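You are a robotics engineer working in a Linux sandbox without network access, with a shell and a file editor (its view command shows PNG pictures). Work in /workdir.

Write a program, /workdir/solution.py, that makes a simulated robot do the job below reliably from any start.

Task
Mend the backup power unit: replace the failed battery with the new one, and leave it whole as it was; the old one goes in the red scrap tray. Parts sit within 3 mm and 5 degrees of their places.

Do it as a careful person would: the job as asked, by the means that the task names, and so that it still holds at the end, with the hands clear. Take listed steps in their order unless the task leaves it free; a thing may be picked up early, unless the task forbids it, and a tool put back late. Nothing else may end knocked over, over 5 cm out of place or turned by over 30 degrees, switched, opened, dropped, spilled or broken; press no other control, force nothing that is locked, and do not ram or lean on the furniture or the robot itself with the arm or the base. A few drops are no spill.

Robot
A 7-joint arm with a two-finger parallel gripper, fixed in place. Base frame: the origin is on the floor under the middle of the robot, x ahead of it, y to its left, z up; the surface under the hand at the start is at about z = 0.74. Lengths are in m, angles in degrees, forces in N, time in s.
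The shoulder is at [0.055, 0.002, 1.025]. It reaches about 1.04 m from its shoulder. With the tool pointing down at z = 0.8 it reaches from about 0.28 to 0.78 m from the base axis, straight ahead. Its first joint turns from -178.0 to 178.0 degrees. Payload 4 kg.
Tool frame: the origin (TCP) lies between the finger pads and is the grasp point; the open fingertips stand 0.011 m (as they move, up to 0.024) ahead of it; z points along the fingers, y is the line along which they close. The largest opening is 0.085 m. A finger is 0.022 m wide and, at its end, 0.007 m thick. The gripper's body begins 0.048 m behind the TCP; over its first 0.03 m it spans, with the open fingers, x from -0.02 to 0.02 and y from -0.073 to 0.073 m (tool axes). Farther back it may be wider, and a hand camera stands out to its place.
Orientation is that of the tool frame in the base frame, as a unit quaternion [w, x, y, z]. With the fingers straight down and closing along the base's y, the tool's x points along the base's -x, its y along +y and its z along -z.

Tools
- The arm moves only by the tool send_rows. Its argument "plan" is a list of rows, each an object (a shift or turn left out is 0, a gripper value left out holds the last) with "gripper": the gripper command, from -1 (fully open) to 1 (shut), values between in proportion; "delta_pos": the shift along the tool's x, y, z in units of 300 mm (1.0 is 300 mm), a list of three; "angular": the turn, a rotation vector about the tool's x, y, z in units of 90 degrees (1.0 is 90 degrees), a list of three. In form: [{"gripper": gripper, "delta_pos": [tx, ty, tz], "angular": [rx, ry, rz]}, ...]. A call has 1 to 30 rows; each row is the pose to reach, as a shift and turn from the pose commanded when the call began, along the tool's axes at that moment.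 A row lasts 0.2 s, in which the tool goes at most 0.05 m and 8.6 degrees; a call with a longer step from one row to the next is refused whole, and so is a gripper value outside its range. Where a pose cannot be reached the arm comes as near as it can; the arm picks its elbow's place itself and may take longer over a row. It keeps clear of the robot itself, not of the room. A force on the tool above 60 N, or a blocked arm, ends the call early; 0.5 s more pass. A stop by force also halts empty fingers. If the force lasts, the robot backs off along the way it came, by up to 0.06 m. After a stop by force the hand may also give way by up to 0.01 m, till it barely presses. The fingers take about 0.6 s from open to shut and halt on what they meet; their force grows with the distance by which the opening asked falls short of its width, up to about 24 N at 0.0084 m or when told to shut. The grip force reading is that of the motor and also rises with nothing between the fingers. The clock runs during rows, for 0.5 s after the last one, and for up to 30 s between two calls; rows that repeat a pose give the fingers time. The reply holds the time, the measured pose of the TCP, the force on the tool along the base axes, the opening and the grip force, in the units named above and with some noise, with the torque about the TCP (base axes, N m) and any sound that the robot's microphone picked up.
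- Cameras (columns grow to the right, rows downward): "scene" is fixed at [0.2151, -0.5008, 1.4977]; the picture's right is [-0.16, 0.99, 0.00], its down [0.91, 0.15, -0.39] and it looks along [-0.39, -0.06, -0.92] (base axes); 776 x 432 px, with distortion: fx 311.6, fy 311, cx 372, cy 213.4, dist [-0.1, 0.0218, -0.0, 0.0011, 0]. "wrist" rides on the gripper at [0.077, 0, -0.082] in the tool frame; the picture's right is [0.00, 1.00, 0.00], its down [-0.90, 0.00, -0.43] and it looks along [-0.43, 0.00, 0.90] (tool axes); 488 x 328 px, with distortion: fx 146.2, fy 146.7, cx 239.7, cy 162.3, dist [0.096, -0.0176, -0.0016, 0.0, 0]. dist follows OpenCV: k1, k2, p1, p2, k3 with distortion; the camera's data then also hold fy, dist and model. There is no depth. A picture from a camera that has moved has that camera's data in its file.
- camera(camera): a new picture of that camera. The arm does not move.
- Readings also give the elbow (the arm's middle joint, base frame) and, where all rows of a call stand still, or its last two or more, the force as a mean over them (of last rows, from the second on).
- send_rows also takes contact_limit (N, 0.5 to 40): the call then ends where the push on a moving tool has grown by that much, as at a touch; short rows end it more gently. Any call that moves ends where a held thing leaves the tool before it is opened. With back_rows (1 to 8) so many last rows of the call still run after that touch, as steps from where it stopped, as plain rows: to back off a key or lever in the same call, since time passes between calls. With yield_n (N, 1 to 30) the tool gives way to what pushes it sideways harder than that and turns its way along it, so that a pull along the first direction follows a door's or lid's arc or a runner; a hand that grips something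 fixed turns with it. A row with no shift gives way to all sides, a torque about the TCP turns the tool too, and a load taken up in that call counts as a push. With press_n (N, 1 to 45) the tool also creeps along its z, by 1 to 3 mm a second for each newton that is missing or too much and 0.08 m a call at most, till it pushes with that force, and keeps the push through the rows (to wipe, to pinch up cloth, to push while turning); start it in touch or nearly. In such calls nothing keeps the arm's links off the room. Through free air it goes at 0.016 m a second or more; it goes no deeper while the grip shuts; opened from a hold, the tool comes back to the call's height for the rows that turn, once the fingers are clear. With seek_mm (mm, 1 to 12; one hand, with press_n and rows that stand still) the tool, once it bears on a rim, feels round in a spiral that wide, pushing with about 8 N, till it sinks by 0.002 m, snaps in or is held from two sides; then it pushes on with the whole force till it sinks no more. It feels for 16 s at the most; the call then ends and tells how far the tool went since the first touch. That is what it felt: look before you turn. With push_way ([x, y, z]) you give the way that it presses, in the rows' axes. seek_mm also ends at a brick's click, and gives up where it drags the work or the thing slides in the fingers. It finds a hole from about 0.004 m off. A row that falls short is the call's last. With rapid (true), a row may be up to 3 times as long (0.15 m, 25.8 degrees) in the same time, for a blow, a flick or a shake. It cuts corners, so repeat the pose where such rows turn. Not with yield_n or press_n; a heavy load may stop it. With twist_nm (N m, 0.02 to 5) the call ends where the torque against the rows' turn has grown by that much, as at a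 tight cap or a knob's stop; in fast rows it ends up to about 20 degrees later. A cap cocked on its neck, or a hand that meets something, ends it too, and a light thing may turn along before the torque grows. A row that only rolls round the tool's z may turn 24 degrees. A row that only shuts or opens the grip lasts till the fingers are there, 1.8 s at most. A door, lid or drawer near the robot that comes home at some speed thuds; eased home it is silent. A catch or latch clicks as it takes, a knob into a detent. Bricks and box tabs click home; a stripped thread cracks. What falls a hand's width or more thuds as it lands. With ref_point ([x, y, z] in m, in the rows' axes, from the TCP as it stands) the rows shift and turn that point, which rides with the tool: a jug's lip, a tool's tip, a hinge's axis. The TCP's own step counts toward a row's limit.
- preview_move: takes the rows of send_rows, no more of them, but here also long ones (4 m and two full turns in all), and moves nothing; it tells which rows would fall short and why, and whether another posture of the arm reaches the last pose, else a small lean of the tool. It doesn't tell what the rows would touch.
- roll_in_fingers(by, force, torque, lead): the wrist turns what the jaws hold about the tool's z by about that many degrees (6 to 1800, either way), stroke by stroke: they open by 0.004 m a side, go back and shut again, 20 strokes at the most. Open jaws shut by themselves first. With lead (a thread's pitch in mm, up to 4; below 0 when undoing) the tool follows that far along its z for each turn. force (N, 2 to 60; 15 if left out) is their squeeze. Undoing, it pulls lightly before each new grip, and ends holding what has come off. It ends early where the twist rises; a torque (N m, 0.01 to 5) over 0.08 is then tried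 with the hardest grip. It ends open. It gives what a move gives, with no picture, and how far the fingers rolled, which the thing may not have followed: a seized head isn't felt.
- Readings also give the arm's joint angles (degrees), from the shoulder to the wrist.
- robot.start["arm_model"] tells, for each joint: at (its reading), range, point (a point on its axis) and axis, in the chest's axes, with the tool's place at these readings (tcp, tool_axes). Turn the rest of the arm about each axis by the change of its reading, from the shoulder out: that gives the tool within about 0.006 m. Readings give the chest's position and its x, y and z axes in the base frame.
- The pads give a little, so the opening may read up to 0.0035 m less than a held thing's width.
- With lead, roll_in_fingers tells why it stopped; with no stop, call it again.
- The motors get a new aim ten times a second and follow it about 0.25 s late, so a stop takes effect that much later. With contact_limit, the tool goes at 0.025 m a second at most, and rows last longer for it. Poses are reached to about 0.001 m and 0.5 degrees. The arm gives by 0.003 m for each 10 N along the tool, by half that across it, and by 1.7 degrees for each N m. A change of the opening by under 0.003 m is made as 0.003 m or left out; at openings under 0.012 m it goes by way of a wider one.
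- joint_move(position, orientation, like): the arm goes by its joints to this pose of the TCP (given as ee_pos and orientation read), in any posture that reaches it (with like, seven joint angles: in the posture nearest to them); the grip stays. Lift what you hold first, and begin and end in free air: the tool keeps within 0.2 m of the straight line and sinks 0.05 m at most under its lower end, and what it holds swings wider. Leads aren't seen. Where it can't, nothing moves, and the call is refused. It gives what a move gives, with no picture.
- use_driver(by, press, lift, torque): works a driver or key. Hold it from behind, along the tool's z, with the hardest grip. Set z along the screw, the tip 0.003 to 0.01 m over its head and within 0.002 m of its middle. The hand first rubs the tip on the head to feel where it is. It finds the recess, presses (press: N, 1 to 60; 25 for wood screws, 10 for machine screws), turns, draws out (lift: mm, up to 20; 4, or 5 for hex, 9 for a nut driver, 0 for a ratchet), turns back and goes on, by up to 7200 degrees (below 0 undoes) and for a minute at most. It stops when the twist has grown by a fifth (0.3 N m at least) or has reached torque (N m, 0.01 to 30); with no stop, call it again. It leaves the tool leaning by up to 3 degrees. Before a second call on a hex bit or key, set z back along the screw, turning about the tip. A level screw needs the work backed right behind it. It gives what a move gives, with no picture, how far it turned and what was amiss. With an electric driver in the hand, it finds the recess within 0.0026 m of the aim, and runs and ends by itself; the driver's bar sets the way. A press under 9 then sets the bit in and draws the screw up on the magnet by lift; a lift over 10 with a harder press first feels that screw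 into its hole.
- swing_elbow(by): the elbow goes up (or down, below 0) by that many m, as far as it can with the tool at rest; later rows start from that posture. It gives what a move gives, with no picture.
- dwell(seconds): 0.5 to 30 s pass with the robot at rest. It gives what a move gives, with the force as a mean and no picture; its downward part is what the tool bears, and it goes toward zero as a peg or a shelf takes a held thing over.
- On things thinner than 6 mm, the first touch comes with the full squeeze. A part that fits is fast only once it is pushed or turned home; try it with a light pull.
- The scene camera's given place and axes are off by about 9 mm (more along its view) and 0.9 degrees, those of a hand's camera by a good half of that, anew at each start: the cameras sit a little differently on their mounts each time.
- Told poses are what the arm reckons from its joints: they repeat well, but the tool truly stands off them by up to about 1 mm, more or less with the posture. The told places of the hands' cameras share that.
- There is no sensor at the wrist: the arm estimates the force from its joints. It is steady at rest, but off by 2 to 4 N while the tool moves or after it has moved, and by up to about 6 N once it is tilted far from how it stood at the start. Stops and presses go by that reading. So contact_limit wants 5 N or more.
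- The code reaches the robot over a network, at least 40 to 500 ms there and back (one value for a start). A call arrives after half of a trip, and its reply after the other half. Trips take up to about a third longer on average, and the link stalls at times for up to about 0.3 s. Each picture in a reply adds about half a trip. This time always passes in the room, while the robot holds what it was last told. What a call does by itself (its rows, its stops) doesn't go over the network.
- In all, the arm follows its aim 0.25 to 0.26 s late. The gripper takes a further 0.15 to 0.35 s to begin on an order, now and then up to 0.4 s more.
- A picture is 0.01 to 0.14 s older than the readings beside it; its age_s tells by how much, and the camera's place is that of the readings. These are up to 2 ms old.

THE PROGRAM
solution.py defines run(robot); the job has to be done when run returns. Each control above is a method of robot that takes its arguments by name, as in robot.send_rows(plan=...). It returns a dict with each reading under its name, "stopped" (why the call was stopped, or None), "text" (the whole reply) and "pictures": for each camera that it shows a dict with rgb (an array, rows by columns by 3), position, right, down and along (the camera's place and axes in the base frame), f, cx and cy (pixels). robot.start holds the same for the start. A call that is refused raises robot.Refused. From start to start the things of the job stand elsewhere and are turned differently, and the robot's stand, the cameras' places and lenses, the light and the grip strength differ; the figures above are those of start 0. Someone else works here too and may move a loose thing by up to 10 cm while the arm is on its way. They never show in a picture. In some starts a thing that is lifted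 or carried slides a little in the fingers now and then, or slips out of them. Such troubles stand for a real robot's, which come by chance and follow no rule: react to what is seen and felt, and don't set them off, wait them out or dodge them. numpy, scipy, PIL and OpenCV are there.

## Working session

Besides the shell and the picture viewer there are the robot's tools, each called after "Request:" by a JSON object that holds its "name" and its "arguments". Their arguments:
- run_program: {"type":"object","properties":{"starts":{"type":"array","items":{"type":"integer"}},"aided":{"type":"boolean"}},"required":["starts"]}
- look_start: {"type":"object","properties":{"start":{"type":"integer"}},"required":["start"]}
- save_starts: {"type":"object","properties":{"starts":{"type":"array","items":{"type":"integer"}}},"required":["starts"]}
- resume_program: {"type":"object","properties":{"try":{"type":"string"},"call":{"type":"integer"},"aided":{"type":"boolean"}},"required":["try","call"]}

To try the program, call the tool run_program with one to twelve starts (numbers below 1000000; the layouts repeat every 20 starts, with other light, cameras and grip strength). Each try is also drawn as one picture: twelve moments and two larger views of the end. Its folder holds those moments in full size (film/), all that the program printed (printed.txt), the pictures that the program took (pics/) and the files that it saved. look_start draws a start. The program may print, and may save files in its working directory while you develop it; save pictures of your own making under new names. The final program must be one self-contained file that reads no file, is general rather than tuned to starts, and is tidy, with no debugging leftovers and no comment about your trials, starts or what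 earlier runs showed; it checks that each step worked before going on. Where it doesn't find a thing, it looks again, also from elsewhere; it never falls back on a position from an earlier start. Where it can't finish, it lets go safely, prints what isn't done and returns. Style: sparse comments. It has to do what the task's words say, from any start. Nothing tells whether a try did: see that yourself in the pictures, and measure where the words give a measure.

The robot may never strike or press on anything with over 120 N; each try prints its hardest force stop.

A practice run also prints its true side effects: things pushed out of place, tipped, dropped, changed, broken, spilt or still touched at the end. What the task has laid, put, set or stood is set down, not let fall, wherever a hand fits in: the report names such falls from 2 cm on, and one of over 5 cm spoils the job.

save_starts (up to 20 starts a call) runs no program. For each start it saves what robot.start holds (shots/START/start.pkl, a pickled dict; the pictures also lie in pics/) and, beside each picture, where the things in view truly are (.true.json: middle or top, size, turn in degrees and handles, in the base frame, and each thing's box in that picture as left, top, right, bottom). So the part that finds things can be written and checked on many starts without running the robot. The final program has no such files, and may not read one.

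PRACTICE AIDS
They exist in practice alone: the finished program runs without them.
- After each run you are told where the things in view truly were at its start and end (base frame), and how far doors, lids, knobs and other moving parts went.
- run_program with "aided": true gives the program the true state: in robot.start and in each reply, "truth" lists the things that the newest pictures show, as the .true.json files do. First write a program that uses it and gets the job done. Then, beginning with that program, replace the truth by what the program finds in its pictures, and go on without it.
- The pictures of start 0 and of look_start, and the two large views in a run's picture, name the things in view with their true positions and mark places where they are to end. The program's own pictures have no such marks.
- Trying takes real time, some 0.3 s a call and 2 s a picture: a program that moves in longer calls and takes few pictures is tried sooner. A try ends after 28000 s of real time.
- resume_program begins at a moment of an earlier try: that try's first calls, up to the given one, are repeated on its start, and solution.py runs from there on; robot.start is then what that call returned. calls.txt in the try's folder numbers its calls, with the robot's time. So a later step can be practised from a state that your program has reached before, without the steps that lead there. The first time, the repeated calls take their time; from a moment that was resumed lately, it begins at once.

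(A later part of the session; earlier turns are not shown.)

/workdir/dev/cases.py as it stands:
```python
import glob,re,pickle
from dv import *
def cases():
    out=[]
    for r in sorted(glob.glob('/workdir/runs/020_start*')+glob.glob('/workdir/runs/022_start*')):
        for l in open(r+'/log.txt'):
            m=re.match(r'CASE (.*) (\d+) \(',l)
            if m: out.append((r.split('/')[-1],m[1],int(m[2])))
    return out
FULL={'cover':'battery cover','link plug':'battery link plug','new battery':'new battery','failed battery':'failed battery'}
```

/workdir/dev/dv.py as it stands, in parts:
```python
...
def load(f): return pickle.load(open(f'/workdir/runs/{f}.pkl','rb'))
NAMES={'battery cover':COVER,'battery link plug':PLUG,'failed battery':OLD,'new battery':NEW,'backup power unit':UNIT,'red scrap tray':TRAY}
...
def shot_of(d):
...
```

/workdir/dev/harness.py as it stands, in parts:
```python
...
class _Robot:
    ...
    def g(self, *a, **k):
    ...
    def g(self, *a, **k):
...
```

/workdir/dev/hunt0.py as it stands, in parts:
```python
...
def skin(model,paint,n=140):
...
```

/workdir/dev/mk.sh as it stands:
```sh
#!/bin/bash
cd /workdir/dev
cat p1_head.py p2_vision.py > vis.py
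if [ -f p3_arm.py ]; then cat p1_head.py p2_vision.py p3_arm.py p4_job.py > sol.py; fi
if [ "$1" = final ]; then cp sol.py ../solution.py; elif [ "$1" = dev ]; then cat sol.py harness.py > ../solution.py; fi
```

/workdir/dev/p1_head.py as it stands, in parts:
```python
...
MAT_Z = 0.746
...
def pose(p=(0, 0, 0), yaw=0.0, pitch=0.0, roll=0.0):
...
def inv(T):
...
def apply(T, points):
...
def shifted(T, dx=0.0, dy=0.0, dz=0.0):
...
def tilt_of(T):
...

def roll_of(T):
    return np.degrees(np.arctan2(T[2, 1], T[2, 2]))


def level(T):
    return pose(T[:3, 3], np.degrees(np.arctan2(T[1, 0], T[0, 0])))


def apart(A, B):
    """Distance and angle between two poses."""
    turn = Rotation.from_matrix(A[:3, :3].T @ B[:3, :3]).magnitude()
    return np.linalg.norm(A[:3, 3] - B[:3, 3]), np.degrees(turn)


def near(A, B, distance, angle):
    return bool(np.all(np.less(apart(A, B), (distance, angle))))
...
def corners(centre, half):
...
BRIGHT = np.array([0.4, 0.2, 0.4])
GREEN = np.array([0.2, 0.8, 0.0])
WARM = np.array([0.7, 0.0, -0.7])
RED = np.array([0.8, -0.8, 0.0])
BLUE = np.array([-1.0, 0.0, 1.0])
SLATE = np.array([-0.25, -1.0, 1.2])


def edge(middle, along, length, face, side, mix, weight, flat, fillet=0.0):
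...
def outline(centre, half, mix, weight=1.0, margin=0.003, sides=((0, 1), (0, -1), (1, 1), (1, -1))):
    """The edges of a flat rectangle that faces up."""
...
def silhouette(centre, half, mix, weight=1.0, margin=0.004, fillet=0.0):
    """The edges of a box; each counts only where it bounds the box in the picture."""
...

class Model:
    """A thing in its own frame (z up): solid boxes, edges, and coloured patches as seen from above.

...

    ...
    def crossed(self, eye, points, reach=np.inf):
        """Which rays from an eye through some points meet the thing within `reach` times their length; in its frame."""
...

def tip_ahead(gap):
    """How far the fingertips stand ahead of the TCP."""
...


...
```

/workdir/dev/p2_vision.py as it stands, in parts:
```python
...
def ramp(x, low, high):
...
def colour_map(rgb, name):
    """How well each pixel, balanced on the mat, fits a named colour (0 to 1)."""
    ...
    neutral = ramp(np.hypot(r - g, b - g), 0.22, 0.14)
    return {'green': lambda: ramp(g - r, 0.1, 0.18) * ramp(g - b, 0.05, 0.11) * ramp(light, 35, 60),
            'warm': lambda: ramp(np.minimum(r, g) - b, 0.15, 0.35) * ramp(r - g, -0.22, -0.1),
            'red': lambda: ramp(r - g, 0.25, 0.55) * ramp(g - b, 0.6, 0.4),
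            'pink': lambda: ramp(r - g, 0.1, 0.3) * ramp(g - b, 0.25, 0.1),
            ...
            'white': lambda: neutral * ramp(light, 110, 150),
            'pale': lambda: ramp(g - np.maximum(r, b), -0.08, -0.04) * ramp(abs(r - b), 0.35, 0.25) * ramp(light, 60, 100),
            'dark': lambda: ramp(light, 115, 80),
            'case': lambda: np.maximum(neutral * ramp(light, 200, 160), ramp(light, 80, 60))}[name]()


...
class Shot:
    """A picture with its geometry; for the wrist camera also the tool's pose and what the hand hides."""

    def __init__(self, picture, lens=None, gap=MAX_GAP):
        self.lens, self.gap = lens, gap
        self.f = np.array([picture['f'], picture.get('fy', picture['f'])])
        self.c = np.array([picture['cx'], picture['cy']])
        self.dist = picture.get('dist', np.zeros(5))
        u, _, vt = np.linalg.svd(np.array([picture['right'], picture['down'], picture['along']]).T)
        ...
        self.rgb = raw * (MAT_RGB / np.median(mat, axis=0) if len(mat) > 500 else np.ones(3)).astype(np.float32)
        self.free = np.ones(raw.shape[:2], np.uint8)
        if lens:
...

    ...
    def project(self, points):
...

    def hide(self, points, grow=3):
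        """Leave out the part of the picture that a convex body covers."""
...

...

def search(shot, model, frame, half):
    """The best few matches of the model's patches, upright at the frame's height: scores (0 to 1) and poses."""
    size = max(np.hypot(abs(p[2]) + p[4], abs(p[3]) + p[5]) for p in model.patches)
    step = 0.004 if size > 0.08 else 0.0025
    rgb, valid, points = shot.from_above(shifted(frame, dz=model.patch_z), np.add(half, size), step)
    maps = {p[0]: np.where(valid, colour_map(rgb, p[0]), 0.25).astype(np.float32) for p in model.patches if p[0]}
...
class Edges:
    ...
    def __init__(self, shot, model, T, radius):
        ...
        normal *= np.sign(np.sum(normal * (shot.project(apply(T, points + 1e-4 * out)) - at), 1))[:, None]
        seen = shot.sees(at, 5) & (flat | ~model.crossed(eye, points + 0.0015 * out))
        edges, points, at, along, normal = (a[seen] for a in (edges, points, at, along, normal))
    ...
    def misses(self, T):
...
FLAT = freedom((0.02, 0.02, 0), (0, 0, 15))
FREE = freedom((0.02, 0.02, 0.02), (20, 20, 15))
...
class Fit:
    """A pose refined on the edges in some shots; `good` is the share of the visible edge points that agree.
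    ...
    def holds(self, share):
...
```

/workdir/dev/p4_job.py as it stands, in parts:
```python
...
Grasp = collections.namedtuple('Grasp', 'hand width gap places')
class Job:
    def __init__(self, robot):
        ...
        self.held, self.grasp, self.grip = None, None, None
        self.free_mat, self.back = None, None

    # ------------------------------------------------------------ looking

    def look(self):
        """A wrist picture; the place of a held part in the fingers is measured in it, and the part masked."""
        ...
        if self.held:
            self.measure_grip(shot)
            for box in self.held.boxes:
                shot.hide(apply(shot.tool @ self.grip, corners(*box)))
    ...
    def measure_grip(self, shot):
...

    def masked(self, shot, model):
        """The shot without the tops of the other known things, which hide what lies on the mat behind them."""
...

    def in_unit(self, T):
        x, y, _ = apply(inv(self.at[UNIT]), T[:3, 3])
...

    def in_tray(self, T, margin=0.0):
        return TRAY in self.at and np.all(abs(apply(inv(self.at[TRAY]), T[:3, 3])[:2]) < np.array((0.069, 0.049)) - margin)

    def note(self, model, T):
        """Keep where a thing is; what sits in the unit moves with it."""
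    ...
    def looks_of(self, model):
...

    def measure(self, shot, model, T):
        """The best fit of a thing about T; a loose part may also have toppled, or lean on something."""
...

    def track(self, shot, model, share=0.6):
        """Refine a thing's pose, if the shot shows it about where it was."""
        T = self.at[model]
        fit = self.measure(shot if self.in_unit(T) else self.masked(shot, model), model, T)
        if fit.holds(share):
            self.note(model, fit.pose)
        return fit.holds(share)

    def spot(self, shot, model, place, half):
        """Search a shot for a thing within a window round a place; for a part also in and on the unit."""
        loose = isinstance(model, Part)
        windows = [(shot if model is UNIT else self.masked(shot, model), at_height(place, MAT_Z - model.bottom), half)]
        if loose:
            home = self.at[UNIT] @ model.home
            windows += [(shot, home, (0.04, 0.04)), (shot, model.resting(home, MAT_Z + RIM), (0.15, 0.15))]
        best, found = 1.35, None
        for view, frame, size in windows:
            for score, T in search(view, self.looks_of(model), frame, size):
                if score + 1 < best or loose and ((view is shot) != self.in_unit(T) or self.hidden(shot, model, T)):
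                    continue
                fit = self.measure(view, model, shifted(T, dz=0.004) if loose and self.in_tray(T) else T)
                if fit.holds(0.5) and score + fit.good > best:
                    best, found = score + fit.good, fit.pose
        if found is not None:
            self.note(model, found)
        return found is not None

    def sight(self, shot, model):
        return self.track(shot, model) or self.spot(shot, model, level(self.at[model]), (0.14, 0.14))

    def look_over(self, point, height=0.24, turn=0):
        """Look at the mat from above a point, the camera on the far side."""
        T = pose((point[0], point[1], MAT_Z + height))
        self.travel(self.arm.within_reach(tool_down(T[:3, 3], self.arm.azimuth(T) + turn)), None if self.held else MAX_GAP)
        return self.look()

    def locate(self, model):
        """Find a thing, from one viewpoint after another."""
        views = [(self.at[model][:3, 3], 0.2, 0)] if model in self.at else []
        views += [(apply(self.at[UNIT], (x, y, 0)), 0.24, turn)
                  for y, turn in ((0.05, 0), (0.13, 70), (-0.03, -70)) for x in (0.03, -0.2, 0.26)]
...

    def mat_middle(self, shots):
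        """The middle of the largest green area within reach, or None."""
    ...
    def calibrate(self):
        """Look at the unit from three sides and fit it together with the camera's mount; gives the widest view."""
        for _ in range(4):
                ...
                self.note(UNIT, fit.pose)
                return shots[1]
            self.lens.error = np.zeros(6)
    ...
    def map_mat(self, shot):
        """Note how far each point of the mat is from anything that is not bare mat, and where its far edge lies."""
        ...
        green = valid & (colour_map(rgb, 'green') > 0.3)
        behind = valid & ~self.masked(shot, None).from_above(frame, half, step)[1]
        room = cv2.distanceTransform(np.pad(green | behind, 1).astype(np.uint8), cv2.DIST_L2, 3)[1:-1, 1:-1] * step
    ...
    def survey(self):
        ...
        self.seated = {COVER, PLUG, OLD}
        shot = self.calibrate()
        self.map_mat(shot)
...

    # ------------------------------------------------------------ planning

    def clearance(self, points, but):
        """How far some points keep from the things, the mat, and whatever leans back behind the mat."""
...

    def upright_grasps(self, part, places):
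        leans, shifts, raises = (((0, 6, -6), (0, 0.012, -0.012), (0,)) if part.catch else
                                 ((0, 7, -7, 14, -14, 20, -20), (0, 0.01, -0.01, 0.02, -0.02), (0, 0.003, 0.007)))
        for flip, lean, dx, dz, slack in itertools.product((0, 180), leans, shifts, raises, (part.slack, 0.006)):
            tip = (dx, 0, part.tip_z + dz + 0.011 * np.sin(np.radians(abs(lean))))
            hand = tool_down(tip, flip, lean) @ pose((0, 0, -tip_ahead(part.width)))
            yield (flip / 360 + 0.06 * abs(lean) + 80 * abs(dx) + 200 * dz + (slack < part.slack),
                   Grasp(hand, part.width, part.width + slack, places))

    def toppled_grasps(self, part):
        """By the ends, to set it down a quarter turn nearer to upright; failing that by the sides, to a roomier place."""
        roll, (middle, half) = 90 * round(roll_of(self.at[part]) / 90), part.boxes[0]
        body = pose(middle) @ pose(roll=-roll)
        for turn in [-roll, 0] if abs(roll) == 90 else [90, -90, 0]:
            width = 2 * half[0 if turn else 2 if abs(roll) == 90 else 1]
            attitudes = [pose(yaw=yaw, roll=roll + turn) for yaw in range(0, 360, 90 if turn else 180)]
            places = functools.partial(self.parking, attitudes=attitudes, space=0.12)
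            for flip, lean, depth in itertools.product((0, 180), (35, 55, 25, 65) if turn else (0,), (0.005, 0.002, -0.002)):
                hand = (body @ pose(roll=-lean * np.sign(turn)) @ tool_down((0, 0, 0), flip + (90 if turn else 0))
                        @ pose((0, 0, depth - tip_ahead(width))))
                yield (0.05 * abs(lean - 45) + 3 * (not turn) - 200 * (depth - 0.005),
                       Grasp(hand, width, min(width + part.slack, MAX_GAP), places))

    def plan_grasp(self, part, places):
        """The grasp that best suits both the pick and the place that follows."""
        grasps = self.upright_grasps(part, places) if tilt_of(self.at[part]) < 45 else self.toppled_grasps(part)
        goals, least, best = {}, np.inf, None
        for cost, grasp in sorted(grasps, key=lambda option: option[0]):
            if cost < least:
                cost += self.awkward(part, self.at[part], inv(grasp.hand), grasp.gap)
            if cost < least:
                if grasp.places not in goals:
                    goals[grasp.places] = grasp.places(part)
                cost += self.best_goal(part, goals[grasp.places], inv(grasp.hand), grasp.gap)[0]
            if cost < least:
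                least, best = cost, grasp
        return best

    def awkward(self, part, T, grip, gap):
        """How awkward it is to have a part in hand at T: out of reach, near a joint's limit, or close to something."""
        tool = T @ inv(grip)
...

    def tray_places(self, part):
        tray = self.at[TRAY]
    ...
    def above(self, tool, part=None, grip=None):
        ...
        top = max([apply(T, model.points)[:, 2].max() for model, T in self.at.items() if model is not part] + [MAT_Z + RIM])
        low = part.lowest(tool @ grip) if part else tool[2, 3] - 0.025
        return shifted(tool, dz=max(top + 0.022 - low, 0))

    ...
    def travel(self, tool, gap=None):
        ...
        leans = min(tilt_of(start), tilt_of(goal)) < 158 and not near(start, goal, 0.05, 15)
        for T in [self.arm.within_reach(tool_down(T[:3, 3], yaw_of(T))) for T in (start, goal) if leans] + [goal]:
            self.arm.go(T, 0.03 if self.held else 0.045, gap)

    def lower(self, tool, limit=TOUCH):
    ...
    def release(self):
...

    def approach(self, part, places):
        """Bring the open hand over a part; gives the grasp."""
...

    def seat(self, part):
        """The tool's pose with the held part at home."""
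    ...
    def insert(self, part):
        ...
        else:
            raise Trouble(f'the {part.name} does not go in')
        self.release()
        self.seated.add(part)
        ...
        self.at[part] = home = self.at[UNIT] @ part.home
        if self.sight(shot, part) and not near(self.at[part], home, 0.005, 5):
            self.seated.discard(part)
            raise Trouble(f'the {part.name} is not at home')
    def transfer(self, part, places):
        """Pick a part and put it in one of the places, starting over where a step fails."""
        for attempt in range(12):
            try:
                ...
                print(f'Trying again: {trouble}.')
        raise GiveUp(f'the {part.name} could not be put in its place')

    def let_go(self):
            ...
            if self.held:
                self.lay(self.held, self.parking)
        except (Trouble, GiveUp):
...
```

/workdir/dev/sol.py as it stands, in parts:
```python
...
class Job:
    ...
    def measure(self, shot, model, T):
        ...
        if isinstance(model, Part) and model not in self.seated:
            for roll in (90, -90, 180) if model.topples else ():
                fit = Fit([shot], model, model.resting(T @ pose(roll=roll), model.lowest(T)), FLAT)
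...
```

```bash
cd /workdir/dev; python - <<'E'
s=open('p1_head.py').read()
a=s.index("class Model:"); b=s.index("def tip_ahead")
new='''def skin(centre, half, count):
    """Points spread over a box, and their normals, each as long as its share of the surface."""
    step, rows = np.sqrt(8 * half @ np.roll(half, 1) / count), []
    for k, sign in itertools.product(range(3), (-1, 1)):
        cells = [[sign] if i == k else (np.arange(n) + 0.5) * 2 / n - 1 for i, n in enumerate(np.ceil(2 * half / step))]
        points = centre + half * list(itertools.product(*cells))
        rows += [(point, np.eye(3)[k] * sign * 4 * half.prod() / half[k] / len(points)) for point in points]
    return np.swapaxes(rows, 0, 1)


class Model:
    """A thing in its own frame (z up): solid boxes, each a middle and half sizes, and the edges that pictures show."""

    def __init__(self, name, boxes, edges, symmetric=False):
        self.name, self.boxes, self.edges, self.symmetric = name, np.array(boxes), np.vstack(edges), symmetric
        self.points = np.vstack([corners(*box) for box in boxes])

    def distance(self, T, points):
        """The least distance of some points from the thing at T; below zero inside it."""
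        d = abs(apply(inv(T), points)[:, None] - self.boxes[:, 0]) - self.boxes[:, 1]
        return np.min(np.linalg.norm(np.maximum(d, 0), axis=-1) + np.minimum(d.max(-1), 0))

    def met(self, eye, rays):
        """After how many of their lengths some rays from an eye meet the thing, if ever; in its frame."""
        a, b = ((self.boxes[:, 0] + s * self.boxes[:, 1] - eye) / (rays[:, None] + 1e-12) for s in (-1, 1))
        enter = np.minimum(a, b).max(-1)
        return np.where((enter > 0) & (enter < np.maximum(a, b).min(-1)), enter, np.inf).min(1)

    def lowest(self, T):
        return apply(T, self.points)[:, 2].min()

    def resting(self, T, z=MAT_Z):
        return shifted(T, dz=z - self.lowest(T))


class Fixture(Model):
    """A thing that stays upright on the mat, with its coloured patches as seen from above at the height `top`.

    A patch is (colour, weight, x, y, half x, half y); later patches cover earlier ones.
    """

    def __init__(self, name, patches, top, **model):
        super().__init__(name, **model)
        self.patches, self.top = patches, top


class Part(Model):
    """A thing that is handled. Its first box is its body, of one `colour` except inside the boxes of its `marks`.

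    Upright, it is taken across its last box along y, with `slack` more opening and the fingertips at `tip_z`. In the
    unit it sits at `home`, meets its seat `entry` above that, and snaps in if it has a `catch`.
    `rests` are its ways to lie: pitch, roll, the quarter turns that set it upright, and the axis of the first one.
    """

    def __init__(self, name, colour, slack, tip_z, home, entry, catch, marks=(), rests=(), **model):
        super().__init__(name, **model)
        self.slack, self.tip_z, self.home, self.entry, self.catch = slack, tip_z, home, entry, catch
        self.rests = [(0, 0, 0, None), *rests]
        self.handle = self.boxes[-1]
        self.frame = silhouette(*self.boxes[0], BRIGHT, margin=0)[:, :3]
        self.skin, self.normals = skin(*self.boxes[0], 220 if marks else 120)
        self.colours, self.paint = [colour], np.zeros(len(self.skin), int)
        for colour, centre, half in marks:
            self.paint[np.all(abs(self.skin - centre) < half, axis=1)] = len(self.colours)
            self.colours.append(colour)


def battery(name, label_mix, label, terminals):
    body, top = ((0, 0, 0), (0.0485, 0.0215, 0.026)), 0.026
    edges = [outline((-0.015, 0, top), (0.029, 0.016), label_mix), silhouette(*body, CASE, 0.6, margin=0.006)]
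    edges += [outline((0.032, y, top), (0.007, 0.006), mix, 0.6) for y, mix in terminals]
    marks = [(label, (-0.015, 0, top), (0.029, 0.016, 0.001)), (label, (0, 0.0215, -0.002), (0.042, 0.001, 0.017)),
             ('pink', (0.032, 0.012, top), (0.007, 0.007, 0.001)), ('blue', (0.032, -0.012, top), (0.007, 0.007, 0.001))]
    return Part(name, 'case', slack=0.010, tip_z=0.005, home=pose((-0.0003, 0, 0.032)), entry=0.022, catch=False,
                marks=marks, rests=[(90, 0, 1, 1), (-90, 0, 1, 1), (0, 180, 2, 1), (0, 90, 2, 2), (0, -90, 2, 2)],
                boxes=[body], edges=edges)


def power_unit(closed):
    """The unit's frame lies on the mat under the middle of the battery bay, with x toward the outlets."""
    boxes = [((-0.066, 0, RIM / 2), (0.003, 0.056, RIM / 2)), ((0.1046, 0, RIM / 2), (0.0416, 0.056, RIM / 2)),
             ((0, 0, 0.003), (0.063, 0.048, 0.003))]
    case = silhouette((0.0386, 0, RIM / 2), (0.1075, 0.056, RIM / 2), BRIGHT, margin=0.01)
    case = case[case[:, 2] > RIM - 1e-4]
    edges = [case[case[:, 0] > 0.072] if closed else case]
    patches = [('green', 0.5, 0.0386, 0, 0.15, 0.1), ('white', 1, 0.0386, 0, 0.1075, 0.056)]
    for s in (-1, 1):
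        boxes += [((0, s * 0.052, RIM / 2), (0.063, 0.004, RIM / 2)),
                  ((0, s * 0.035, 0.014), (0.063, 0.0125, 0.014)), ((s * 0.056, 0, 0.014), (0.007, 0.048, 0.014)),
                  ((0.0313, s * 0.0315, 0.029), (0.008, 0.007, 0.029))]
        edges.append(outline((0.1053, s * 0.025, RIM + 0.0005), (0.024, 0.017), -BRIGHT, margin=0.005))
        patches.append(('dark', 0.5, 0.1053, s * 0.025, 0.024, 0.017))
    if closed:
        edges.append(silhouette((0, 0, RIM + 0.0015), (0.067, 0.052, 0.0015), SLATE - 0.3 * BRIGHT, margin=0.007))
        patches.append(('slate', 1, 0, 0, 0.067, 0.052))
    else:
        edges.append(outline((0, 0, RIM), (0.063, 0.048), -BRIGHT, 0.5, margin=0.006))
        patches.append((None, 0, 0, 0, 0.063, 0.048))
    return Fixture('power unit', patches, RIM, boxes=boxes, edges=edges)


RIM = 0.076
UNIT, UNIT_CLOSED = power_unit(False), power_unit(True)
TRAY = Fixture('scrap tray', [('not red', 0.7, 0, 0, 0.09, 0.07), ('red', 1, 0, 0, 0.075, 0.055)], 0.022,
               boxes=[((0, 0, 0.002), (0.075, 0.055, 0.002))]
               + [((0, s * 0.052, 0.012), (0.075, 0.003, 0.012)) for s in (-1, 1)]
               + [((s * 0.072, 0, 0.012), (0.003, 0.055, 0.012)) for s in (-1, 1)],
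               edges=[silhouette((0, 0, 0.012), (0.075, 0.055, 0.012), RED, margin=0.012, fillet=0.002)], symmetric=True)
PLATE, LIP, HANDLE = (((0, 0, -0.0065), (0.067, 0.052, 0.0015)), ((0, 0, -0.011), (0.062, 0.047, 0.003)),
                      ((0, 0, 0.0045), (0.032, 0.008, 0.0095)))
COVER = Part('cover', 'slate', slack=0.020, tip_z=-0.003, home=pose((0, 0, 0.084)), entry=0.006, catch=True,
             boxes=[PLATE, LIP, HANDLE], edges=[silhouette(*PLATE, SLATE, margin=0.007), silhouette(*HANDLE, SLATE)],
             symmetric=True)
BAR = ((0, 0, 0.00425), (0.0368, 0.011, 0.00725))
LEGS = [((s * 0.0313, 0, -0.00725), (0.004, 0.006, 0.00425)) for s in (-1, 1)]
PLUG = Part('link plug', 'yellow', slack=0.012, tip_z=-0.001, home=pose((0.0313, 0, 0.0615), yaw=-90), entry=0.0085,
            catch=True, rests=[(0, 90, 1, 0), (0, -90, 1, 0), (0, 180, 2, 0)], boxes=[BAR, *LEGS, BAR],
            edges=[silhouette(*BAR, WARM, margin=0.003, fillet=0.0016)]
            + [silhouette(*leg, WARM, margin=0.002, fillet=0.0005) for leg in LEGS], symmetric=True)
OLD = battery('failed battery', WARM, 'warm', [(-0.012, BLUE)])
NEW = battery('new battery', GREEN, 'green', [(0.012, RED), (-0.012, BLUE)])


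'''
new=new.replace("boxes=[BAR, *LEGS, BAR]","handle=BAR, boxes=[BAR, *LEGS]").replace("boxes=[PLATE, LIP, HANDLE], edges=[silhouette(*PLATE, SLATE, margin=0.007), silhouette(*HANDLE, SLATE)],\n             symmetric=True)","handle=HANDLE, boxes=[PLATE, LIP, HANDLE],\n             edges=[silhouette(*PLATE, SLATE, margin=0.007), silhouette(*HANDLE, SLATE)], symmetric=True)")
new=new.replace("boxes=[body], edges=edges)","handle=body, boxes=[body], edges=edges)").replace("self.handle = self.boxes[-1]","self.handle = np.array(handle)")
new=new.replace("def __init__(self, name, colour, slack,","def __init__(self, name, colour, handle, slack,").replace("across its last box along y","across its `handle` along y")
s=s[:a]+new+s[b:]
s=s.replace("SLATE = np.array([-0.25, -1.0, 1.2])\n","SLATE = np.array([-0.25, -1.0, 1.2])\nCASE = np.array([0.3, -1.1, 0.3])\n")
s=s.replace('''def roll_of(T):
    return np.degrees(np.arctan2(T[2, 1], T[2, 2]))


def level(T):
    return pose(T[:3, 3], np.degrees(np.arctan2(T[1, 0], T[0, 0])))
''','''def level(T):
    return pose(T[:3, 3], np.degrees(np.arctan2(T[1, 0], T[0, 0])))


def squared(T):
    """T, turned in place until its steepest axis stands plumb."""
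    k = np.argmax(abs(T[2, :3]))
    T = T.copy()
    T[:3, :3] = Rotation.align_vectors([(0, 0, np.sign(T[2, k]))], [T[:3, k]])[0].as_matrix() @ T[:3, :3]
    return T
''')
open('p1_head.py','w').write(s)

s=open('p2_vision.py').read()
s=s.replace("""    return {'green'""","""    warm = ramp(np.minimum(r, g) - b, 0.15, 0.35) * ramp(r - g, -0.22, -0.1)
    return {'green'""")
s=s.replace("""            'warm': lambda: ramp(np.minimum(r, g) - b, 0.15, 0.35) * ramp(r - g, -0.22, -0.1),
""","""            'warm': lambda: warm,
            'yellow': lambda: warm * ramp(r - g, 0.33, 0.19),
""")
s=s.replace("""            'pale': lambda: ramp(g - np.maximum(r, b), -0.08, -0.04) * ramp(abs(r - b), 0.35, 0.25) * ramp(light, 60, 100),
""","").replace("np.maximum(neutral * ramp(light, 200, 160), ramp(light, 80, 60))","np.maximum(neutral * ramp(light, 180, 140), ramp(light, 70, 50))")
s=s.replace('''"""A picture with its geometry; for the wrist camera also the tool's pose and what the hand hides."""''','''"""A picture with its geometry, the tool's pose, and how far each pixel sees before something known is in the way."""''')
s=s.replace("self.lens, self.gap = lens, gap","self.lens = lens").replace("self.dist = picture.get('dist', np.zeros(5))","self.dist = np.array(picture.get('dist', np.zeros(5)), float)")
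s=s.replace("self.free = np.ones(raw.shape[:2], np.uint8)","self.depth = np.full(raw.shape[:2], np.inf, np.float32)")
a=s.index("    def hide(self"); b=s.index("def search(")
s=s[:a]+'''    def hide(self, points):
        """Leave out the part of the picture that a convex body covers."""
        hull = cv2.convexHull(np.round(self.project(points)).astype(np.int32))
        cv2.fillConvexPoly(self.depth, hull, 0)
        cv2.polylines(self.depth, [hull], True, 0, 5)

    def among(self, things):
        """A copy in which some things, given with their poses, hide what lies behind them."""
        shot, (h, w) = copy.copy(self), self.depth.shape
        pixels = np.mgrid[1:w:3, 1:h:3].T
        rays = cv2.undistortPoints((pixels.reshape(-1, 1, 2) - self.c) / self.f, np.eye(3), self.dist)[:, 0]
        rays = np.c_[rays, np.ones(len(rays))] / np.hypot(np.hypot(*rays.T), 1)[:, None]
        for model, T in things.items():
            camera = inv(T) @ self.camera
            depth = model.met(camera[:3, 3], rays @ camera[:3, :3].T).reshape(pixels.shape[:2])
            shot.depth = np.minimum(shot.depth, cv2.resize(depth, (w, h), interpolation=cv2.INTER_NEAREST))
        return shot

    def sees(self, points, border=2):
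        """Which points are in view, and the rows and columns of their pixels."""
        pixels = np.round(self.project(points)[..., ::-1]).astype(int)
        inside = np.clip(pixels, border, np.subtract(self.depth.shape, border + 1))
        index = inside[..., 0], inside[..., 1]
        distance = np.linalg.norm(points - self.camera[:3, 3], axis=-1)
        return np.all(inside == pixels, axis=-1) & (distance < self.depth[index] + 0.005), index

    def from_above(self, frame, half, step):
        """The picture redrawn on the frame's xy plane: colours, where they are valid, and the grid's points."""
        x, y = np.meshgrid(np.arange(-half[0], half[0], step), np.arange(-half[1], half[1], step))
        points = apply(frame, np.stack([x, y, np.zeros_like(x)], -1))
        pixels = self.project(points).astype(np.float32)
        return cv2.remap(self.rgb, pixels[..., 0], pixels[..., 1], cv2.INTER_LINEAR), self.sees(points)[0], points


'''+s[b:]
s=s.replace('''"""The best few matches of the model's patches, upright at the frame's height: scores (0 to 1) and poses."""''','''"""The best few matches of a fixture's patches, upright at the frame's height: scores (0 to 1) and poses."""''')
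s=s.replace("    step = 0.004 if size > 0.08 else 0.0025\n","    step = 0.004\n").replace("model.patch_z","model.top")
s=s.replace("seen = shot.sees(at, 5) & (flat | ~model.crossed(eye, points + 0.0015 * out))","seen = shot.sees(apply(T, points), 5)[0] & (flat | np.isinf(model.met(eye, points + 0.0015 * out - eye)))")
s=s.rstrip('\n')+'''


class Hunt:
    """Looks for a part, lying in any way, in shots from several sides: first by its colours, then by its edges."""

    def __init__(self, shots, part):
        self.shots, self.part, self.evidence = shots, part, []
        for shot in shots:
            # A colour tells the less, the more usual it is round about; other things, too, are grey or dark.
            match = np.stack([colour_map(shot.rgb, colour) for colour in part.colours], -1).astype(np.float32)
            free = (shot.depth > 0).astype(np.float32)[..., None]
            usual = np.atleast_3d(cv2.blur(match * free, (121, 121))) / np.atleast_3d(cv2.blur(free, (121, 121)) + 1e-3)
            gain = (1 - usual) * np.where(np.isfinite(shot.depth)[..., None] & np.equal(part.colours, 'case'), 0.3, 1)
            self.evidence.append(match * gain - 0.6 * (1 - match))

    def score(self, poses):
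        """The evidence that the part would cover at each of some poses, summed over the shots' pixels."""
        turn = np.swapaxes(poses[:, :3, :3], 1, 2)
        points, normals = self.part.skin @ turn + poses[:, None, :3, 3], self.part.normals @ turn
        total = -2e4 * np.maximum(MAT_Z - 0.003 - points[..., 2].min(1), 0)
        for shot, evidence in zip(self.shots, self.evidence):
            seen, index = shot.sees(points)
            rays = shot.camera[:3, 3] - points
            area = np.maximum(np.sum(rays * normals, -1), 0) / np.linalg.norm(rays, axis=-1) ** 3 * shot.f.prod()
            total += np.sum(area * seen * evidence[(*index, self.part.paint)], 1)
        return total

    def guesses(self, place, half):
        """A few distinct poses round a place, each with its score: random ones, bettered in ever smaller steps."""
        cells = np.mgrid[-half:half:0.008, -half:half:0.008, 0.008:0.13:0.008].reshape(3, -1).T + (*place[:2], MAT_Z)
        votes = 0
        for shot, evidence in zip(self.shots, self.evidence):
            seen, index = shot.sees(cells)
            votes = votes + seen * cv2.blur(evidence[..., :2].max(-1), (7, 7))[index]
        random = np.random.default_rng(0)
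        poses = np.tile(np.eye(4), (5000, 1, 1))
        poses[:, :3, :3] = Rotation.from_quat(random.normal(size=(len(poses), 4))).as_matrix()
        poses[:, :3, 3] = random.normal(random.choice(cells[np.argsort(-votes)[:500]], len(poses)), 0.005)
        poses = poses[np.argsort(-self.score(poses))[:60]]
        for step in (0.007, 0.006, 0.004, 0.003, 0.0025, 0.002, 0.0015, 0.001):
            tries = np.repeat(poses, 16, axis=0)
            steps = random.normal(0, step, (len(tries), 6)) * (np.arange(len(tries)) % 16 > 0)[:, None]
            tries[:, :3, :3] = Rotation.from_rotvec(33 * steps[:, 3:]).as_matrix() @ tries[:, :3, :3]
            tries[:, :3, 3] += steps[:, :3]
            scores = self.score(tries).reshape(-1, 16)
            poses = tries[16 * np.arange(len(poses)) + scores.argmax(1)]
        best = []
        for score, T in sorted(zip(scores.max(1), poses), key=lambda guess: -guess[0]):
            known = any(apart(T, U)[0] < 0.02 and abs(T[:3, 0] @ U[:3, 0]) > 0.9 for _, U in best)
            if len(best) < 3 and score > max(0.4 * scores.max(), 50) and not known:
                best.append((score, T))
        return best

    def best(self, place, half):
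        """The best fit round a place, or None. Each guess is also tried rolled over, and lying flat on the mat."""
        part, guesses, fits = self.part, self.guesses(place, half), []
        body = pose(part.boxes[0, 0])
        for (score, T), yaw, roll in itertools.product(guesses, (0,) if part.symmetric else (0, 180), range(0, 360, 45)):
            T = T @ body @ pose(yaw=yaw, roll=roll) @ inv(body)
            if self.score(T[None])[0] > 0.6 * score:
                fits.append((0, Fit(self.shots, part, T, FREE)))
                flat = part.resting(squared(T))
                if near(T, flat, 0.012, 25):
                    fits.append((0.1, Fit(self.shots, part, flat, FLAT)))
        fits = [(bonus + self.score(fit.pose[None])[0] / guesses[0][0], fit) for bonus, fit in fits if fit.holds(0.6)]
        most = max([fit.hits for _, fit in fits], default=1)
        self.ranked = sorted([(merit + fit.good + 0.3 * fit.hits / most, fit) for merit, fit in fits], key=lambda f: -f[0])
        return max(fits, key=lambda option: option[0] + option[1].good + 0.3 * option[1].hits / most, default=(0, None))[1]


'''
open('p2_vision.py','w').write(s)
E
./mk.sh; python -c "
import scipy,cv2,numpy;print(scipy.__version__,cv2.__version__,numpy.__version__)"
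cat > t23.py <<'E'
from cases import *
import sys
def case(run,name,n,views):
    part=NAMES[FULL[name]]; ds=[load(f'{run}/s{n+k:03d}') for k in views]
    at={m:ds[0]['at'][m.name] for m in (UNIT,TRAY,COVER,PLUG,OLD,NEW) if m.name in ds[0]['at']}
    t=[t for d in ds for t in d['truth'] if t['name']==FULL[name] and 'centre' in t][0]
    return part,[shot_of(d).among({m:T for m,T in at.items() if m is not part}) for d in ds],at,t
def same(m,A,B): return near(A,B,0.005,15) or m.symmetric and near(A,B@pose(yaw=180),0.005,15)
if __name__=='__main__':
  for c in sorted(cases(),key=lambda c:c[1]):
    part,shots,at,t=case(*c,eval(sys.argv[1])); t1=time.time()
    h=Hunt(shots,part); f=h.best(at[part][:3,3],0.25)
    if f is None: print(c,'NONE'); continue
    rest=[g for g in h.ranked if not same(part,g[1].pose,f.pose)]
    print(c[0][9:].ljust(2),c[1][:5],'%.1fs'%(time.time()-t1),'T%3d'%t['tilt'],' | '.join('m%.2f g%.2f h%3d d%4.1f t%3.0f'%(m,f.good,f.hits,np.linalg.norm(f.pose[:3,3]-t['centre'])*1000,tilt_of(f.pose)) for m,f in h.ranked[:1]+rest[:1]))
E
python t23.py "(0,1,3,4)"
```

```text
1.16.1 4.12.0 2.3.5
0  cover 2.5s T 69 m1.92 g0.73 h 61 d 0.8 t 69
10 cover 2.5s T 53 m2.29 g0.99 h174 d 1.5 t 53 | m2.15 g0.95 h132 d14.3 t128
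13 cover 2.0s T 63 m2.00 g0.78 h 68 d 2.7 t 63 | m1.77 g0.63 h 48 d16.1 t117
15 cover 2.2s T 67 m1.95 g0.75 h 67 d 0.8 t 67
2  cover 2.7s T 44 m2.27 g1.00 h178 d 1.5 t 44 | m2.20 g0.99 h138 d13.6 t136
9  cover 2.3s T 55 m2.26 g0.97 h171 d 0.8 t 55 | m2.04 g0.84 h118 d14.3 t125
0  link  3.2s T  1 m2.06 g0.86 h 85 d 0.5 t  2 | m1.97 g0.75 h 92 d 8.5 t178
10 link  2.9s T 90 m2.04 g0.85 h106 d 1.9 t 92 | m1.80 g0.67 h 86 d 5.9 t172
11 link  3.1s T 16 m2.14 g0.89 h 91 d 0.3 t 16 | m1.85 g0.65 h 79 d 8.2 t164
12 link  2.3s T 16 m2.02 g0.91 h 70 d 2.1 t 17 | m1.95 g0.79 h 89 d 8.2 t176
13 link  2.4s T 90 m1.95 g0.86 h105 d 2.6 t 93 | m1.84 g0.71 h 98 d 5.9 t173
15 link  3.4s T  0 m2.02 g0.81 h 81 d 1.2 t  3 | m2.02 g0.77 h 94 d 8.9 t179
2  link  2.3s T 90 m2.06 g0.86 h107 d 0.7 t 91 | m1.80 g0.60 h106 d 4.4 t141
3  link  2.5s T179 m2.10 g0.86 h 97 d 1.6 t180 | m1.85 g0.67 h 70 d 8.2 t  4
5  link  2.9s T 86 m2.18 g0.96 h120 d 0.5 t 87 | m1.72 g0.62 h 77 d 4.9 t155
6  link  3.3s T  0 m2.11 g0.88 h 87 d 1.1 t  1 | m1.98 g0.74 h 92 d 8.5 t176
7  link  2.5s T 90 m2.05 g0.88 h108 d 0.5 t 91 | m1.80 g0.69 h 93 d 4.4 t169
9  link  3.5s T  0 m2.01 g0.84 h 79 d 1.3 t  1 | m1.98 g0.76 h 94 d 9.0 t179
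0  new b 5.3s T 90 m2.35 g0.94 h 55 d 0.7 t 90 | m2.21 g0.94 h 55 d 0.7 t 90
11 new b 4.6s T 90 m2.26 g0.86 h 48 d 1.0 t 90 | m2.09 g0.86 h 48 d 1.0 t 90
13 new b 4.4s T180 m2.26 g0.89 h 59 d 1.6 t180 | m2.19 g0.89 h 59 d 1.6 t180
3  new b 3.6s T 90 m2.28 g0.94 h 64 d 2.0 t 90 | m1.90 g0.70 h 64 d 2.0 t 90
5  new b 4.9s T180 m2.36 g0.95 h 66 d 1.2 t180 | m2.28 g0.95 h 66 d 1.2 t180
6  new b 4.8s T 90 m2.11 g0.72 h 37 d 0.6 t 90 | m1.88 g0.72 h 37 d 0.6 t 90
7  new b 4.2s T180 m2.38 g0.99 h 67 d 1.4 t180 | m2.31 g0.99 h 67 d 1.4 t180
9  new b 4.8s T 90 m2.27 g0.89 h 52 d 1.0 t 90 | m2.13 g0.89 h 52 d 1.0 t 90
```

```bash
cd /workdir/dev; python - <<'E'
s=open('p2_vision.py').read()
a=s.index("        fits = [(bonus + self.score")
s=s[:a]+'''        fits = [(bonus, fit) for bonus, fit in fits if fit.holds(0.6)]
        if fits:
            most = max(fit.hits for _, fit in fits)
            merits = [bonus + fit.good + 0.2 * fit.hits / most + 0.04 * fit.pose[2, 2]
                      + self.score(fit.pose[None])[0] / guesses[0][0] for bonus, fit in fits]
            return fits[np.argmax(merits)][1]


'''
open('p2_vision.py','w').write(s)

s=open('p4_job.py').read()
def sub(a,b,new,incl=False):
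    global s
    i=s.index(a); j=s.index(b,i)
    s=s[:i]+new+s[j:]
s=s.replace("        self.free_mat, self.back = None, None\n","        self.free_mat, self.back = None, None\n        self.misses = []\n")
s=s.replace("            self.measure_grip(shot)\n","            self.measure_grip(self.view(shot, self.held))\n")
sub("    def masked(","    def in_unit(",'''    def view(self, shot, model):
        """The shot with the other known things in the way; the unit counts as one with what sits in it."""
        own = {model, self.held, *(self.seated if model is UNIT else ())}
        return shot.among({other: T for other, T in self.at.items() if other not in own})

''')
s=s.replace('''    def in_tray(self, T, margin=0.0):
        return TRAY in self.at and np.all(abs(apply(inv(self.at[TRAY]), T[:3, 3])[:2]) < np.array((0.069, 0.049)) - margin)
''','''    def in_tray(self, T):
        return np.all(abs(apply(inv(self.at[TRAY]), T[:3, 3])) < (0.054, 0.034, 0.04))
''')
sub("    def measure(self","    def mat_middle(",'''    def track(self, shot, model, share=0.6):
        """Refine a thing's pose, if the shot shows it about where it was."""
        fit = Fit([self.view(shot, model)], self.looks_of(model), self.at[model], FLAT)
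        if fit.holds(share):
            self.note(model, fit.pose)
        return fit.holds(share)

    def spot(self, shot, fixture, place, half):
        """Search a shot for the unit or the tray within a window round a place."""
        view, looks = self.view(shot, fixture), self.looks_of(fixture)
        best, found = 1.35, None
        for score, T in search(view, looks, at_height(place, MAT_Z), half):
            fit = Fit([view], looks, T, FLAT)
            if fit.holds(0.5) and score + fit.good > best:
                best, found = score + fit.good, fit.pose
        if found is not None:
            self.note(fixture, found)
        return found is not None

    def find(self, shots, part, point, half):
        """Search some shots for a part within a window round a point."""
        fit = Hunt([self.view(shot, part) for shot in shots], part).best(point, half)
        if fit:
            self.note(part, fit.pose)
        return fit is not None

    def sight(self, shot, fixture):
        return self.track(shot, fixture) or self.spot(shot, fixture, self.at[fixture], (0.14, 0.14))

    def look_over(self, point, height=0.24, turn=0):
        """Look at the mat from above a point, the camera on the far side or turned from there."""
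        T = pose((point[0], point[1], MAT_Z + height))
        if self.back is not None:
            T = shifted(T, *self.back[:3, 1] * max(0.04 - apply(inv(self.back), T[:3, 3])[1], 0))
        self.travel(self.arm.within_reach(tool_down(T[:3, 3], self.arm.azimuth(T) + turn)), None if self.held else MAX_GAP)
        return self.look()

    def look_round(self, point):
        """Look at a point from four sides."""
        turns = np.array((135, 55, -55, -135)) * (1 if self.arm.reply['joint angles'][6] > 0 else -1)
        azimuth = self.arm.azimuth(pose(point))
        return [self.look_over(apply(pose(point, azimuth + turn), (0.04, 0, 0)), 0.17, turn) for turn in turns]

    def locate(self, model):
        """Find a thing, from one viewpoint after another."""
        points = [self.at[model][:3, 3]] * 2 if model in self.at else []
        points += [apply(self.at[UNIT], (x, y, 0)) for y in (0.1, -0.03) for x in (0.03, -0.22, 0.28)]
        for point in points:
            if isinstance(model, Fixture):
                if self.spot(self.look_over(point), model, self.at[UNIT], (0.55, 0.35)):
                    return
            elif self.find(self.look_round(point), model, point, 0.25):
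                found = self.at[model][:3, 3]
                if np.linalg.norm((found - point)[:2]) < 0.08 or self.find(self.look_round(found), model, found, 0.12):
                    return
        raise GiveUp(f'the {model.name} is nowhere to be seen')

''')
s=s.replace("; gives the widest view.","; gives the shots.").replace("return shots[1]","return shots")
s=s.replace("~self.masked(shot, None).from_above","~self.view(shot, None).from_above")
sub("        shot = self.calibrate()","    # ------------------------------------------------------------ planning",'''        shots = self.calibrate()
        self.map_mat(shots[1])
        if not self.spot(shots[1], TRAY, self.at[UNIT], (0.45, 0.25)):
            self.locate(TRAY)
        if not self.find(shots, NEW, self.at[UNIT][:3, 3], 0.35):
            self.locate(NEW)

''')
sub("    def upright_grasps(","    def tray_places(",'''    def upright_grasps(self, part, places):
        """Grasps from the part's top, with their costs."""
        leans, shifts, raises = (((0, 6, -6), (0, 0.012, -0.012), (0,)) if part.catch else
                                 ((0, 7, -7, 14, -14, 20, -20), (0, 0.01, -0.01, 0.02, -0.02), (0, 0.003, 0.007)))
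        width = 2 * part.handle[1, 1]
        for flip, lean, dx, dz, slack in itertools.product((0, 180), leans, shifts, raises, (part.slack, 0.006)):
            tip = (dx, 0, part.tip_z + dz + 0.011 * np.sin(np.radians(abs(lean))))
            hand = tool_down(tip, flip, lean) @ pose((0, 0, -tip_ahead(width)))
            yield (flip / 360 + 0.06 * abs(lean) + 80 * abs(dx) + 200 * dz + (slack < part.slack),
                   Grasp(hand, width, width + slack, places))

    def other_grasps(self, part):
        """Grasps across any two steep faces of the handle, with their costs, to lay the part down in a better way."""
        T, (middle, half) = self.at[part], part.handle
        for k in np.flatnonzero((2 * half < MAX_GAP - 0.008) & (abs(T[2, :3]) < 0.6)):
            width, longest = 2 * half[k], np.argmax(half * (np.arange(3) != k))
            slope, across = np.degrees([np.arcsin(T[2, k]), np.arctan2(T[1, k], T[0, k])])
            for flip, lean, shift, depth, slack in itertools.product(
                    (0, 180), (0, *range(-65, 70, 10)), (0, 0.4, -0.4), (0.012, 0.005, 0.002, -0.002), (0.014, 0.005)):
                point = apply(T, middle + shift * half * np.eye(3)[longest])
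                hand = (inv(T) @ pose(point, across - 90, roll=slope) @ tool_down((0, 0, 0), flip, lean)
                        @ pose((0, 0, depth - tip_ahead(width))))
                gap = min(width + slack, MAX_GAP)
                if part.distance(inv(hand), hand_points(round(gap, 3))) > 0.0015:
                    yield (7 + 4 * abs(shift) - 150 * depth + 1.5 * (slack < 0.01),
                           Grasp(hand, width, gap, self.turning_places))

    def plan_grasp(self, part, places):
        """The grasp that best suits both the pick and the place that follows."""
        grasps = [*self.upright_grasps(part, places), *(() if part in self.seated else self.other_grasps(part))]
        goals, least, best = {}, np.inf, None
        for cost, grasp in sorted(grasps, key=lambda option: option[0]):
            if cost < least:
                cost += self.awkward(part, self.at[part], grasp.hand, grasp.gap)
                cost += 3 * sum(near(self.at[part] @ grasp.hand, miss, 0.012, 12) for miss in self.misses)
            if cost < least:
                if grasp.places not in goals:
                    goals[grasp.places] = grasp.places(part)
                more, goal = self.best_goal(part, goals[grasp.places], grasp.hand, grasp.gap, least - cost)
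                if goal is not None:
                    least, best = cost + more, grasp
        if best is None:
            raise Trouble(f'there is no way to take the {part.name} and put it down')
        return best

    def awkward(self, part, T, hand, gap):
        """How awkward it is to have a part in hand at T: leaning, out of reach, near a joint's limit, or cramped."""
        tool = T @ hand
        lean = 180 - tilt_of(tool)
        if lean > 68:
            return np.inf
        room = self.clearance(apply(tool, hand_points(round(gap, 3))), part)
        return (1000 * max(self.arm.overreach(tool), self.arm.overreach(self.above(tool, part, inv(hand))), 0)
                + (max(lean - 25, 0) / 25) ** 2 + 0.3 * self.arm.strain(tool)
                + 2000 * max(0.003 - room, 0) + 30 * max(0.012 - room, 0))

    def best_goal(self, part, goals, hand, gap, least=np.inf):
        """The cheapest of some places, which come cheapest first, if it costs under `least` more than the first."""
        best = None
        for cost, T in goals:
            if cost - goals[0][0] >= least:
                break
            cost += self.awkward(part, T, hand, gap) - goals[0][0]
            if cost < least:
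                least, best = cost, T
        return least, best

    def parking(self, part, attitude=np.eye(4), step=0.01, space=0.03):
        """Free places on the mat near the unit with their costs, cheapest first; the attitude counts from the home."""
        T = part.resting(self.at[UNIT] @ part.home @ attitude)
        frame, places = apply(T, part.frame), []
        for xy in itertools.product(np.arange(-0.3, 0.36, step + 0.01), np.arange(-0.155, 0.17, step)):
            shift = self.at[UNIT][:3, :2] @ xy
            edge_room = self.free_mat(frame + shift)
            if edge_room > 0.004:
                room = min(model.distance(U, frame + shift) - (0.025 if isinstance(model, Part) else 0)
                           for model, U in self.at.items() if model is not part and model not in self.seated)
                if room > 0.005:
                    places.append((5 * np.hypot(*xy) + 2 * max(1 - room / space, 0) + 40 * max(0.02 - edge_room, 0), *shift))
        return [(cost, shifted(T, *shift)) for cost, *shift in sorted(places)[:30]]

    def turning_places(self, part):
        """Roomy places in all of the part's rests; dearer by the turns that would be left, and by how hard the next is."""
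        places = []
        for (pitch, roll, turns, axis), yaw in itertools.product(part.rests, range(0, 360, 90)):
            for cost, T in self.parking(part, pose(yaw=yaw, pitch=pitch, roll=roll), 0.04, 0.12)[:16]:
                for lean in (45, -45) if turns else ():
                    across, point = np.degrees(np.arctan2(T[1, axis], T[0, axis])), T[:3, 3] + (0, 0, 0.02)
                    cost += min(self.awkward(part, T, inv(T) @ tool_down(point, across + s * 90, s * lean), MAX_GAP)
                                for s in (1, -1))
                places.append((cost + 8 * turns, T))
        return sorted(places, key=lambda place: place[0])

''')
s=s.replace('''        low = part.lowest(tool @ grip) if part else tool[2, 3] - 0.025
        return shifted(tool, dz=max(top + 0.022 - low, 0))''','''        low = min(apply(tool, hand_points(MAX_GAP))[:, 2].min(), part.lowest(tool @ grip) if part else tool[2, 3] - 0.025)
        return shifted(tool, dz=max(top + 0.022 - low, 0))''')
s=s.replace('''        for T in [self.arm.within_reach(tool_down(T[:3, 3], yaw_of(T))) for T in (start, goal) if leans] + [goal]:
''','''        upright = [self.above(tool_down(T[:3, 3], yaw_of(T)), self.held, self.grip) for T in (start, goal) if leans]
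        for T in [*map(self.arm.within_reach, upright), goal]:
''')
sub("    def approach(","    def seat(",'''    def stays(self, part, landmark, share, distance, angle):
        """Whether a part is still about where it was; one that lies awry can't be told from a single side."""
        planned = self.at[part]
        return tilt_of(planned) > 25 or self.track(self.look(), landmark, share) and near(planned, self.at[part], distance, angle)

    def pick(self, part, places):
        grasp, seated = self.plan_grasp(part, places), part in self.seated
        self.travel(self.at[part] @ grasp.hand, grasp.gap)
        if not self.stays(part, UNIT if seated else part, 0.6, 0.008, 6):
            raise Trouble(f'the {part.name} is not where it was')
        tool = self.at[part] @ grasp.hand
        self.misses.append(tool)
        if not (self.lower(tool) and self.stays(part, UNIT if seated and part.catch else part, 0.5, 0.004, 6)):
            raise Trouble(f'the {part.name} is not where the hand came down')
        self.arm.settle(self.at[part] @ grasp.hand)
        if not self.arm.close_on(grasp.width):
            self.arm.open(grasp.gap)
            raise Trouble(f'the fingers missed the {part.name}')
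        self.misses.pop()
        self.held, self.grasp, self.grip = part, grasp, inv(self.arm.tool) @ self.at[part]
        self.seated.discard(part)
        self.arm.go(shifted(self.arm.aim, dz=part.entry + 0.012), 0.006)

    def choose(self, places):
        """The best of some places for the held part."""
        goal = self.best_goal(self.held, places(self.held), inv(self.grip), self.grasp.gap)[1]
        if goal is None:
            raise Trouble(f'there is no place for the {self.held.name}')
        return goal

    def lay(self, part, places):
        """Set the held part down on the mat or in the tray."""
        to_tray = places == self.tray_places
        planned = goal = self.choose(places)
        self.travel(planned @ inv(self.grip))
        shot = self.look()
        if to_tray:
            if not self.sight(shot, TRAY):
                self.locate(TRAY)
            goal = self.choose(places)
            if not near(planned, goal, 0.025, 15):
                raise Trouble('the scrap tray is not where it was')
            self.travel(goal @ inv(self.grip))
        if not self.lower(shifted(goal @ inv(self.grip), dz=-0.003), 9):
            self.look()
        if part.lowest(self.arm.tool @ self.grip) > part.lowest(goal) + 0.008:
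            if not to_tray:
                self.map_mat(self.look_over(self.at[UNIT][:3, 3]))
            raise Trouble(f'something is in the way of the {part.name}')
        self.release()
        self.at[part] = part.resting(squared(self.at[part]), part.lowest(goal))

    def put(self, part, places):
        """Lay the held part down for good, and see that it lies there."""
        self.lay(part, places)
        shot = self.look()
        to_tray = places == self.tray_places
        for model in (TRAY, part) if to_tray else (part,):
            if not self.track(shot, model):
                self.locate(model)
        if self.in_unit(self.at[part]) or to_tray and not self.in_tray(self.at[part]):
            raise Trouble(f'the {part.name} is not where it was set down')

''')
s=s.replace('''        else:
            raise Trouble(f'the {part.name} does not go in')''','''        else:
            self.grasp = self.grasp._replace(places=self.turning_places)
            raise Trouble(f'the {part.name} does not go in')''')
s=s.replace('''        if self.sight(shot, part) and not near(self.at[part], home, 0.005, 5):
''','''        if not self.track(shot, part):
            self.locate(part)
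        if not near(self.at[part], home, 0.005, 10):
''')
sub("        for attempt in range(12):","        raise GiveUp(f'the {part.name} could not be put","""        for attempt in range(16):
            try:
                if not self.held:
                    if attempt:
                        self.locate(UNIT if part in self.seated else part)
                    self.pick(part, places)
                if self.grasp.places == places:
                    return self.insert(part) if places == self.home_place else self.put(part, places)
                print(f'The {part.name} is laid down to be taken anew.')
                self.lay(part, self.grasp.places)
            except Lost:
                print(f'The {part.name} left the fingers.')
                self.held, self.at[part] = None, self.arm.tool @ self.grip
            except Trouble as trouble:
                print(f'Trying again: {trouble}.')
""")
s=s.replace("self.lay(self.held, self.parking)","self.lay(self.held, self.turning_places)")
open('p4_job.py','w').write(s)
E
./mk.sh; cat t13.py | head -30
```

```text
# offline: plan the uprighting for random toppled plugs in all layouts seen
from sol import *
import pickle,glob,time,sys
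np.set_printoptions(precision=2,suppress=True,linewidth=200)
M={m.name:m for m in (UNIT,TRAY,COVER,PLUG,OLD,NEW)}
def job_of(run):
    fs=sorted(glob.glob(f'{run}/s*.pkl')); D=[pickle.load(open(f,'rb')) for f in fs]
    j=Job.__new__(Job); j.arm=Arm.__new__(Arm); j.arm.shoulder=np.array([0.06,0,1.025]); j.held=None
    k=[i for i,d in enumerate(D) if np.any(d['lens'][0])][0]
    j.lens=Lens(); j.lens.error,j.lens.spread=D[k]['lens']
    j.at={M[n]:T for n,T in D[k]['at'].items() if n not in('scrap tray','new battery')}; j.seated={COVER,PLUG,OLD}
    j.map_mat(Shot(D[k-2]['pictures']['wrist'],j.lens))
    d=[d for d in D if d['held']=='link plug' and 'new battery' in d['seated']]
    if not d: return
    j.at={M[n]:T for n,T in d[0]['at'].items()}; j.seated={NEW}
    return j
if __name__=='__main__':
  rng=np.random.default_rng(0)
  for run in sorted(glob.glob('/workdir/runs/01[12]_*')):
    j=job_of(run)
    if not j: continue
    P=j.at[PLUG]; out=[]; t=time.time()
    for k in range(6):
        while True:
            a=rng.uniform(0,6.28); T=PLUG.resting(shifted(P,0.08*np.cos(a),0.08*np.sin(a))@pose(yaw=rng.uniform(-40,40),roll=[90,-90,90,-90,180,90][k]),MAT_Z)
            if k==5: T=PLUG.resting(j.at[UNIT]@PLUG.home@pose((0,-0.01,0),roll=90),MAT_Z+0.058); break
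            rim=apply(T,PLUG.face)
            if j.free_mat(rim)>0.002 and min(m.distance(U,rim) for m,U in j.at.items() if m is not PLUG)>0.012: break
        j.at[PLUG]=T; seq=''
        for step in range(5):
```

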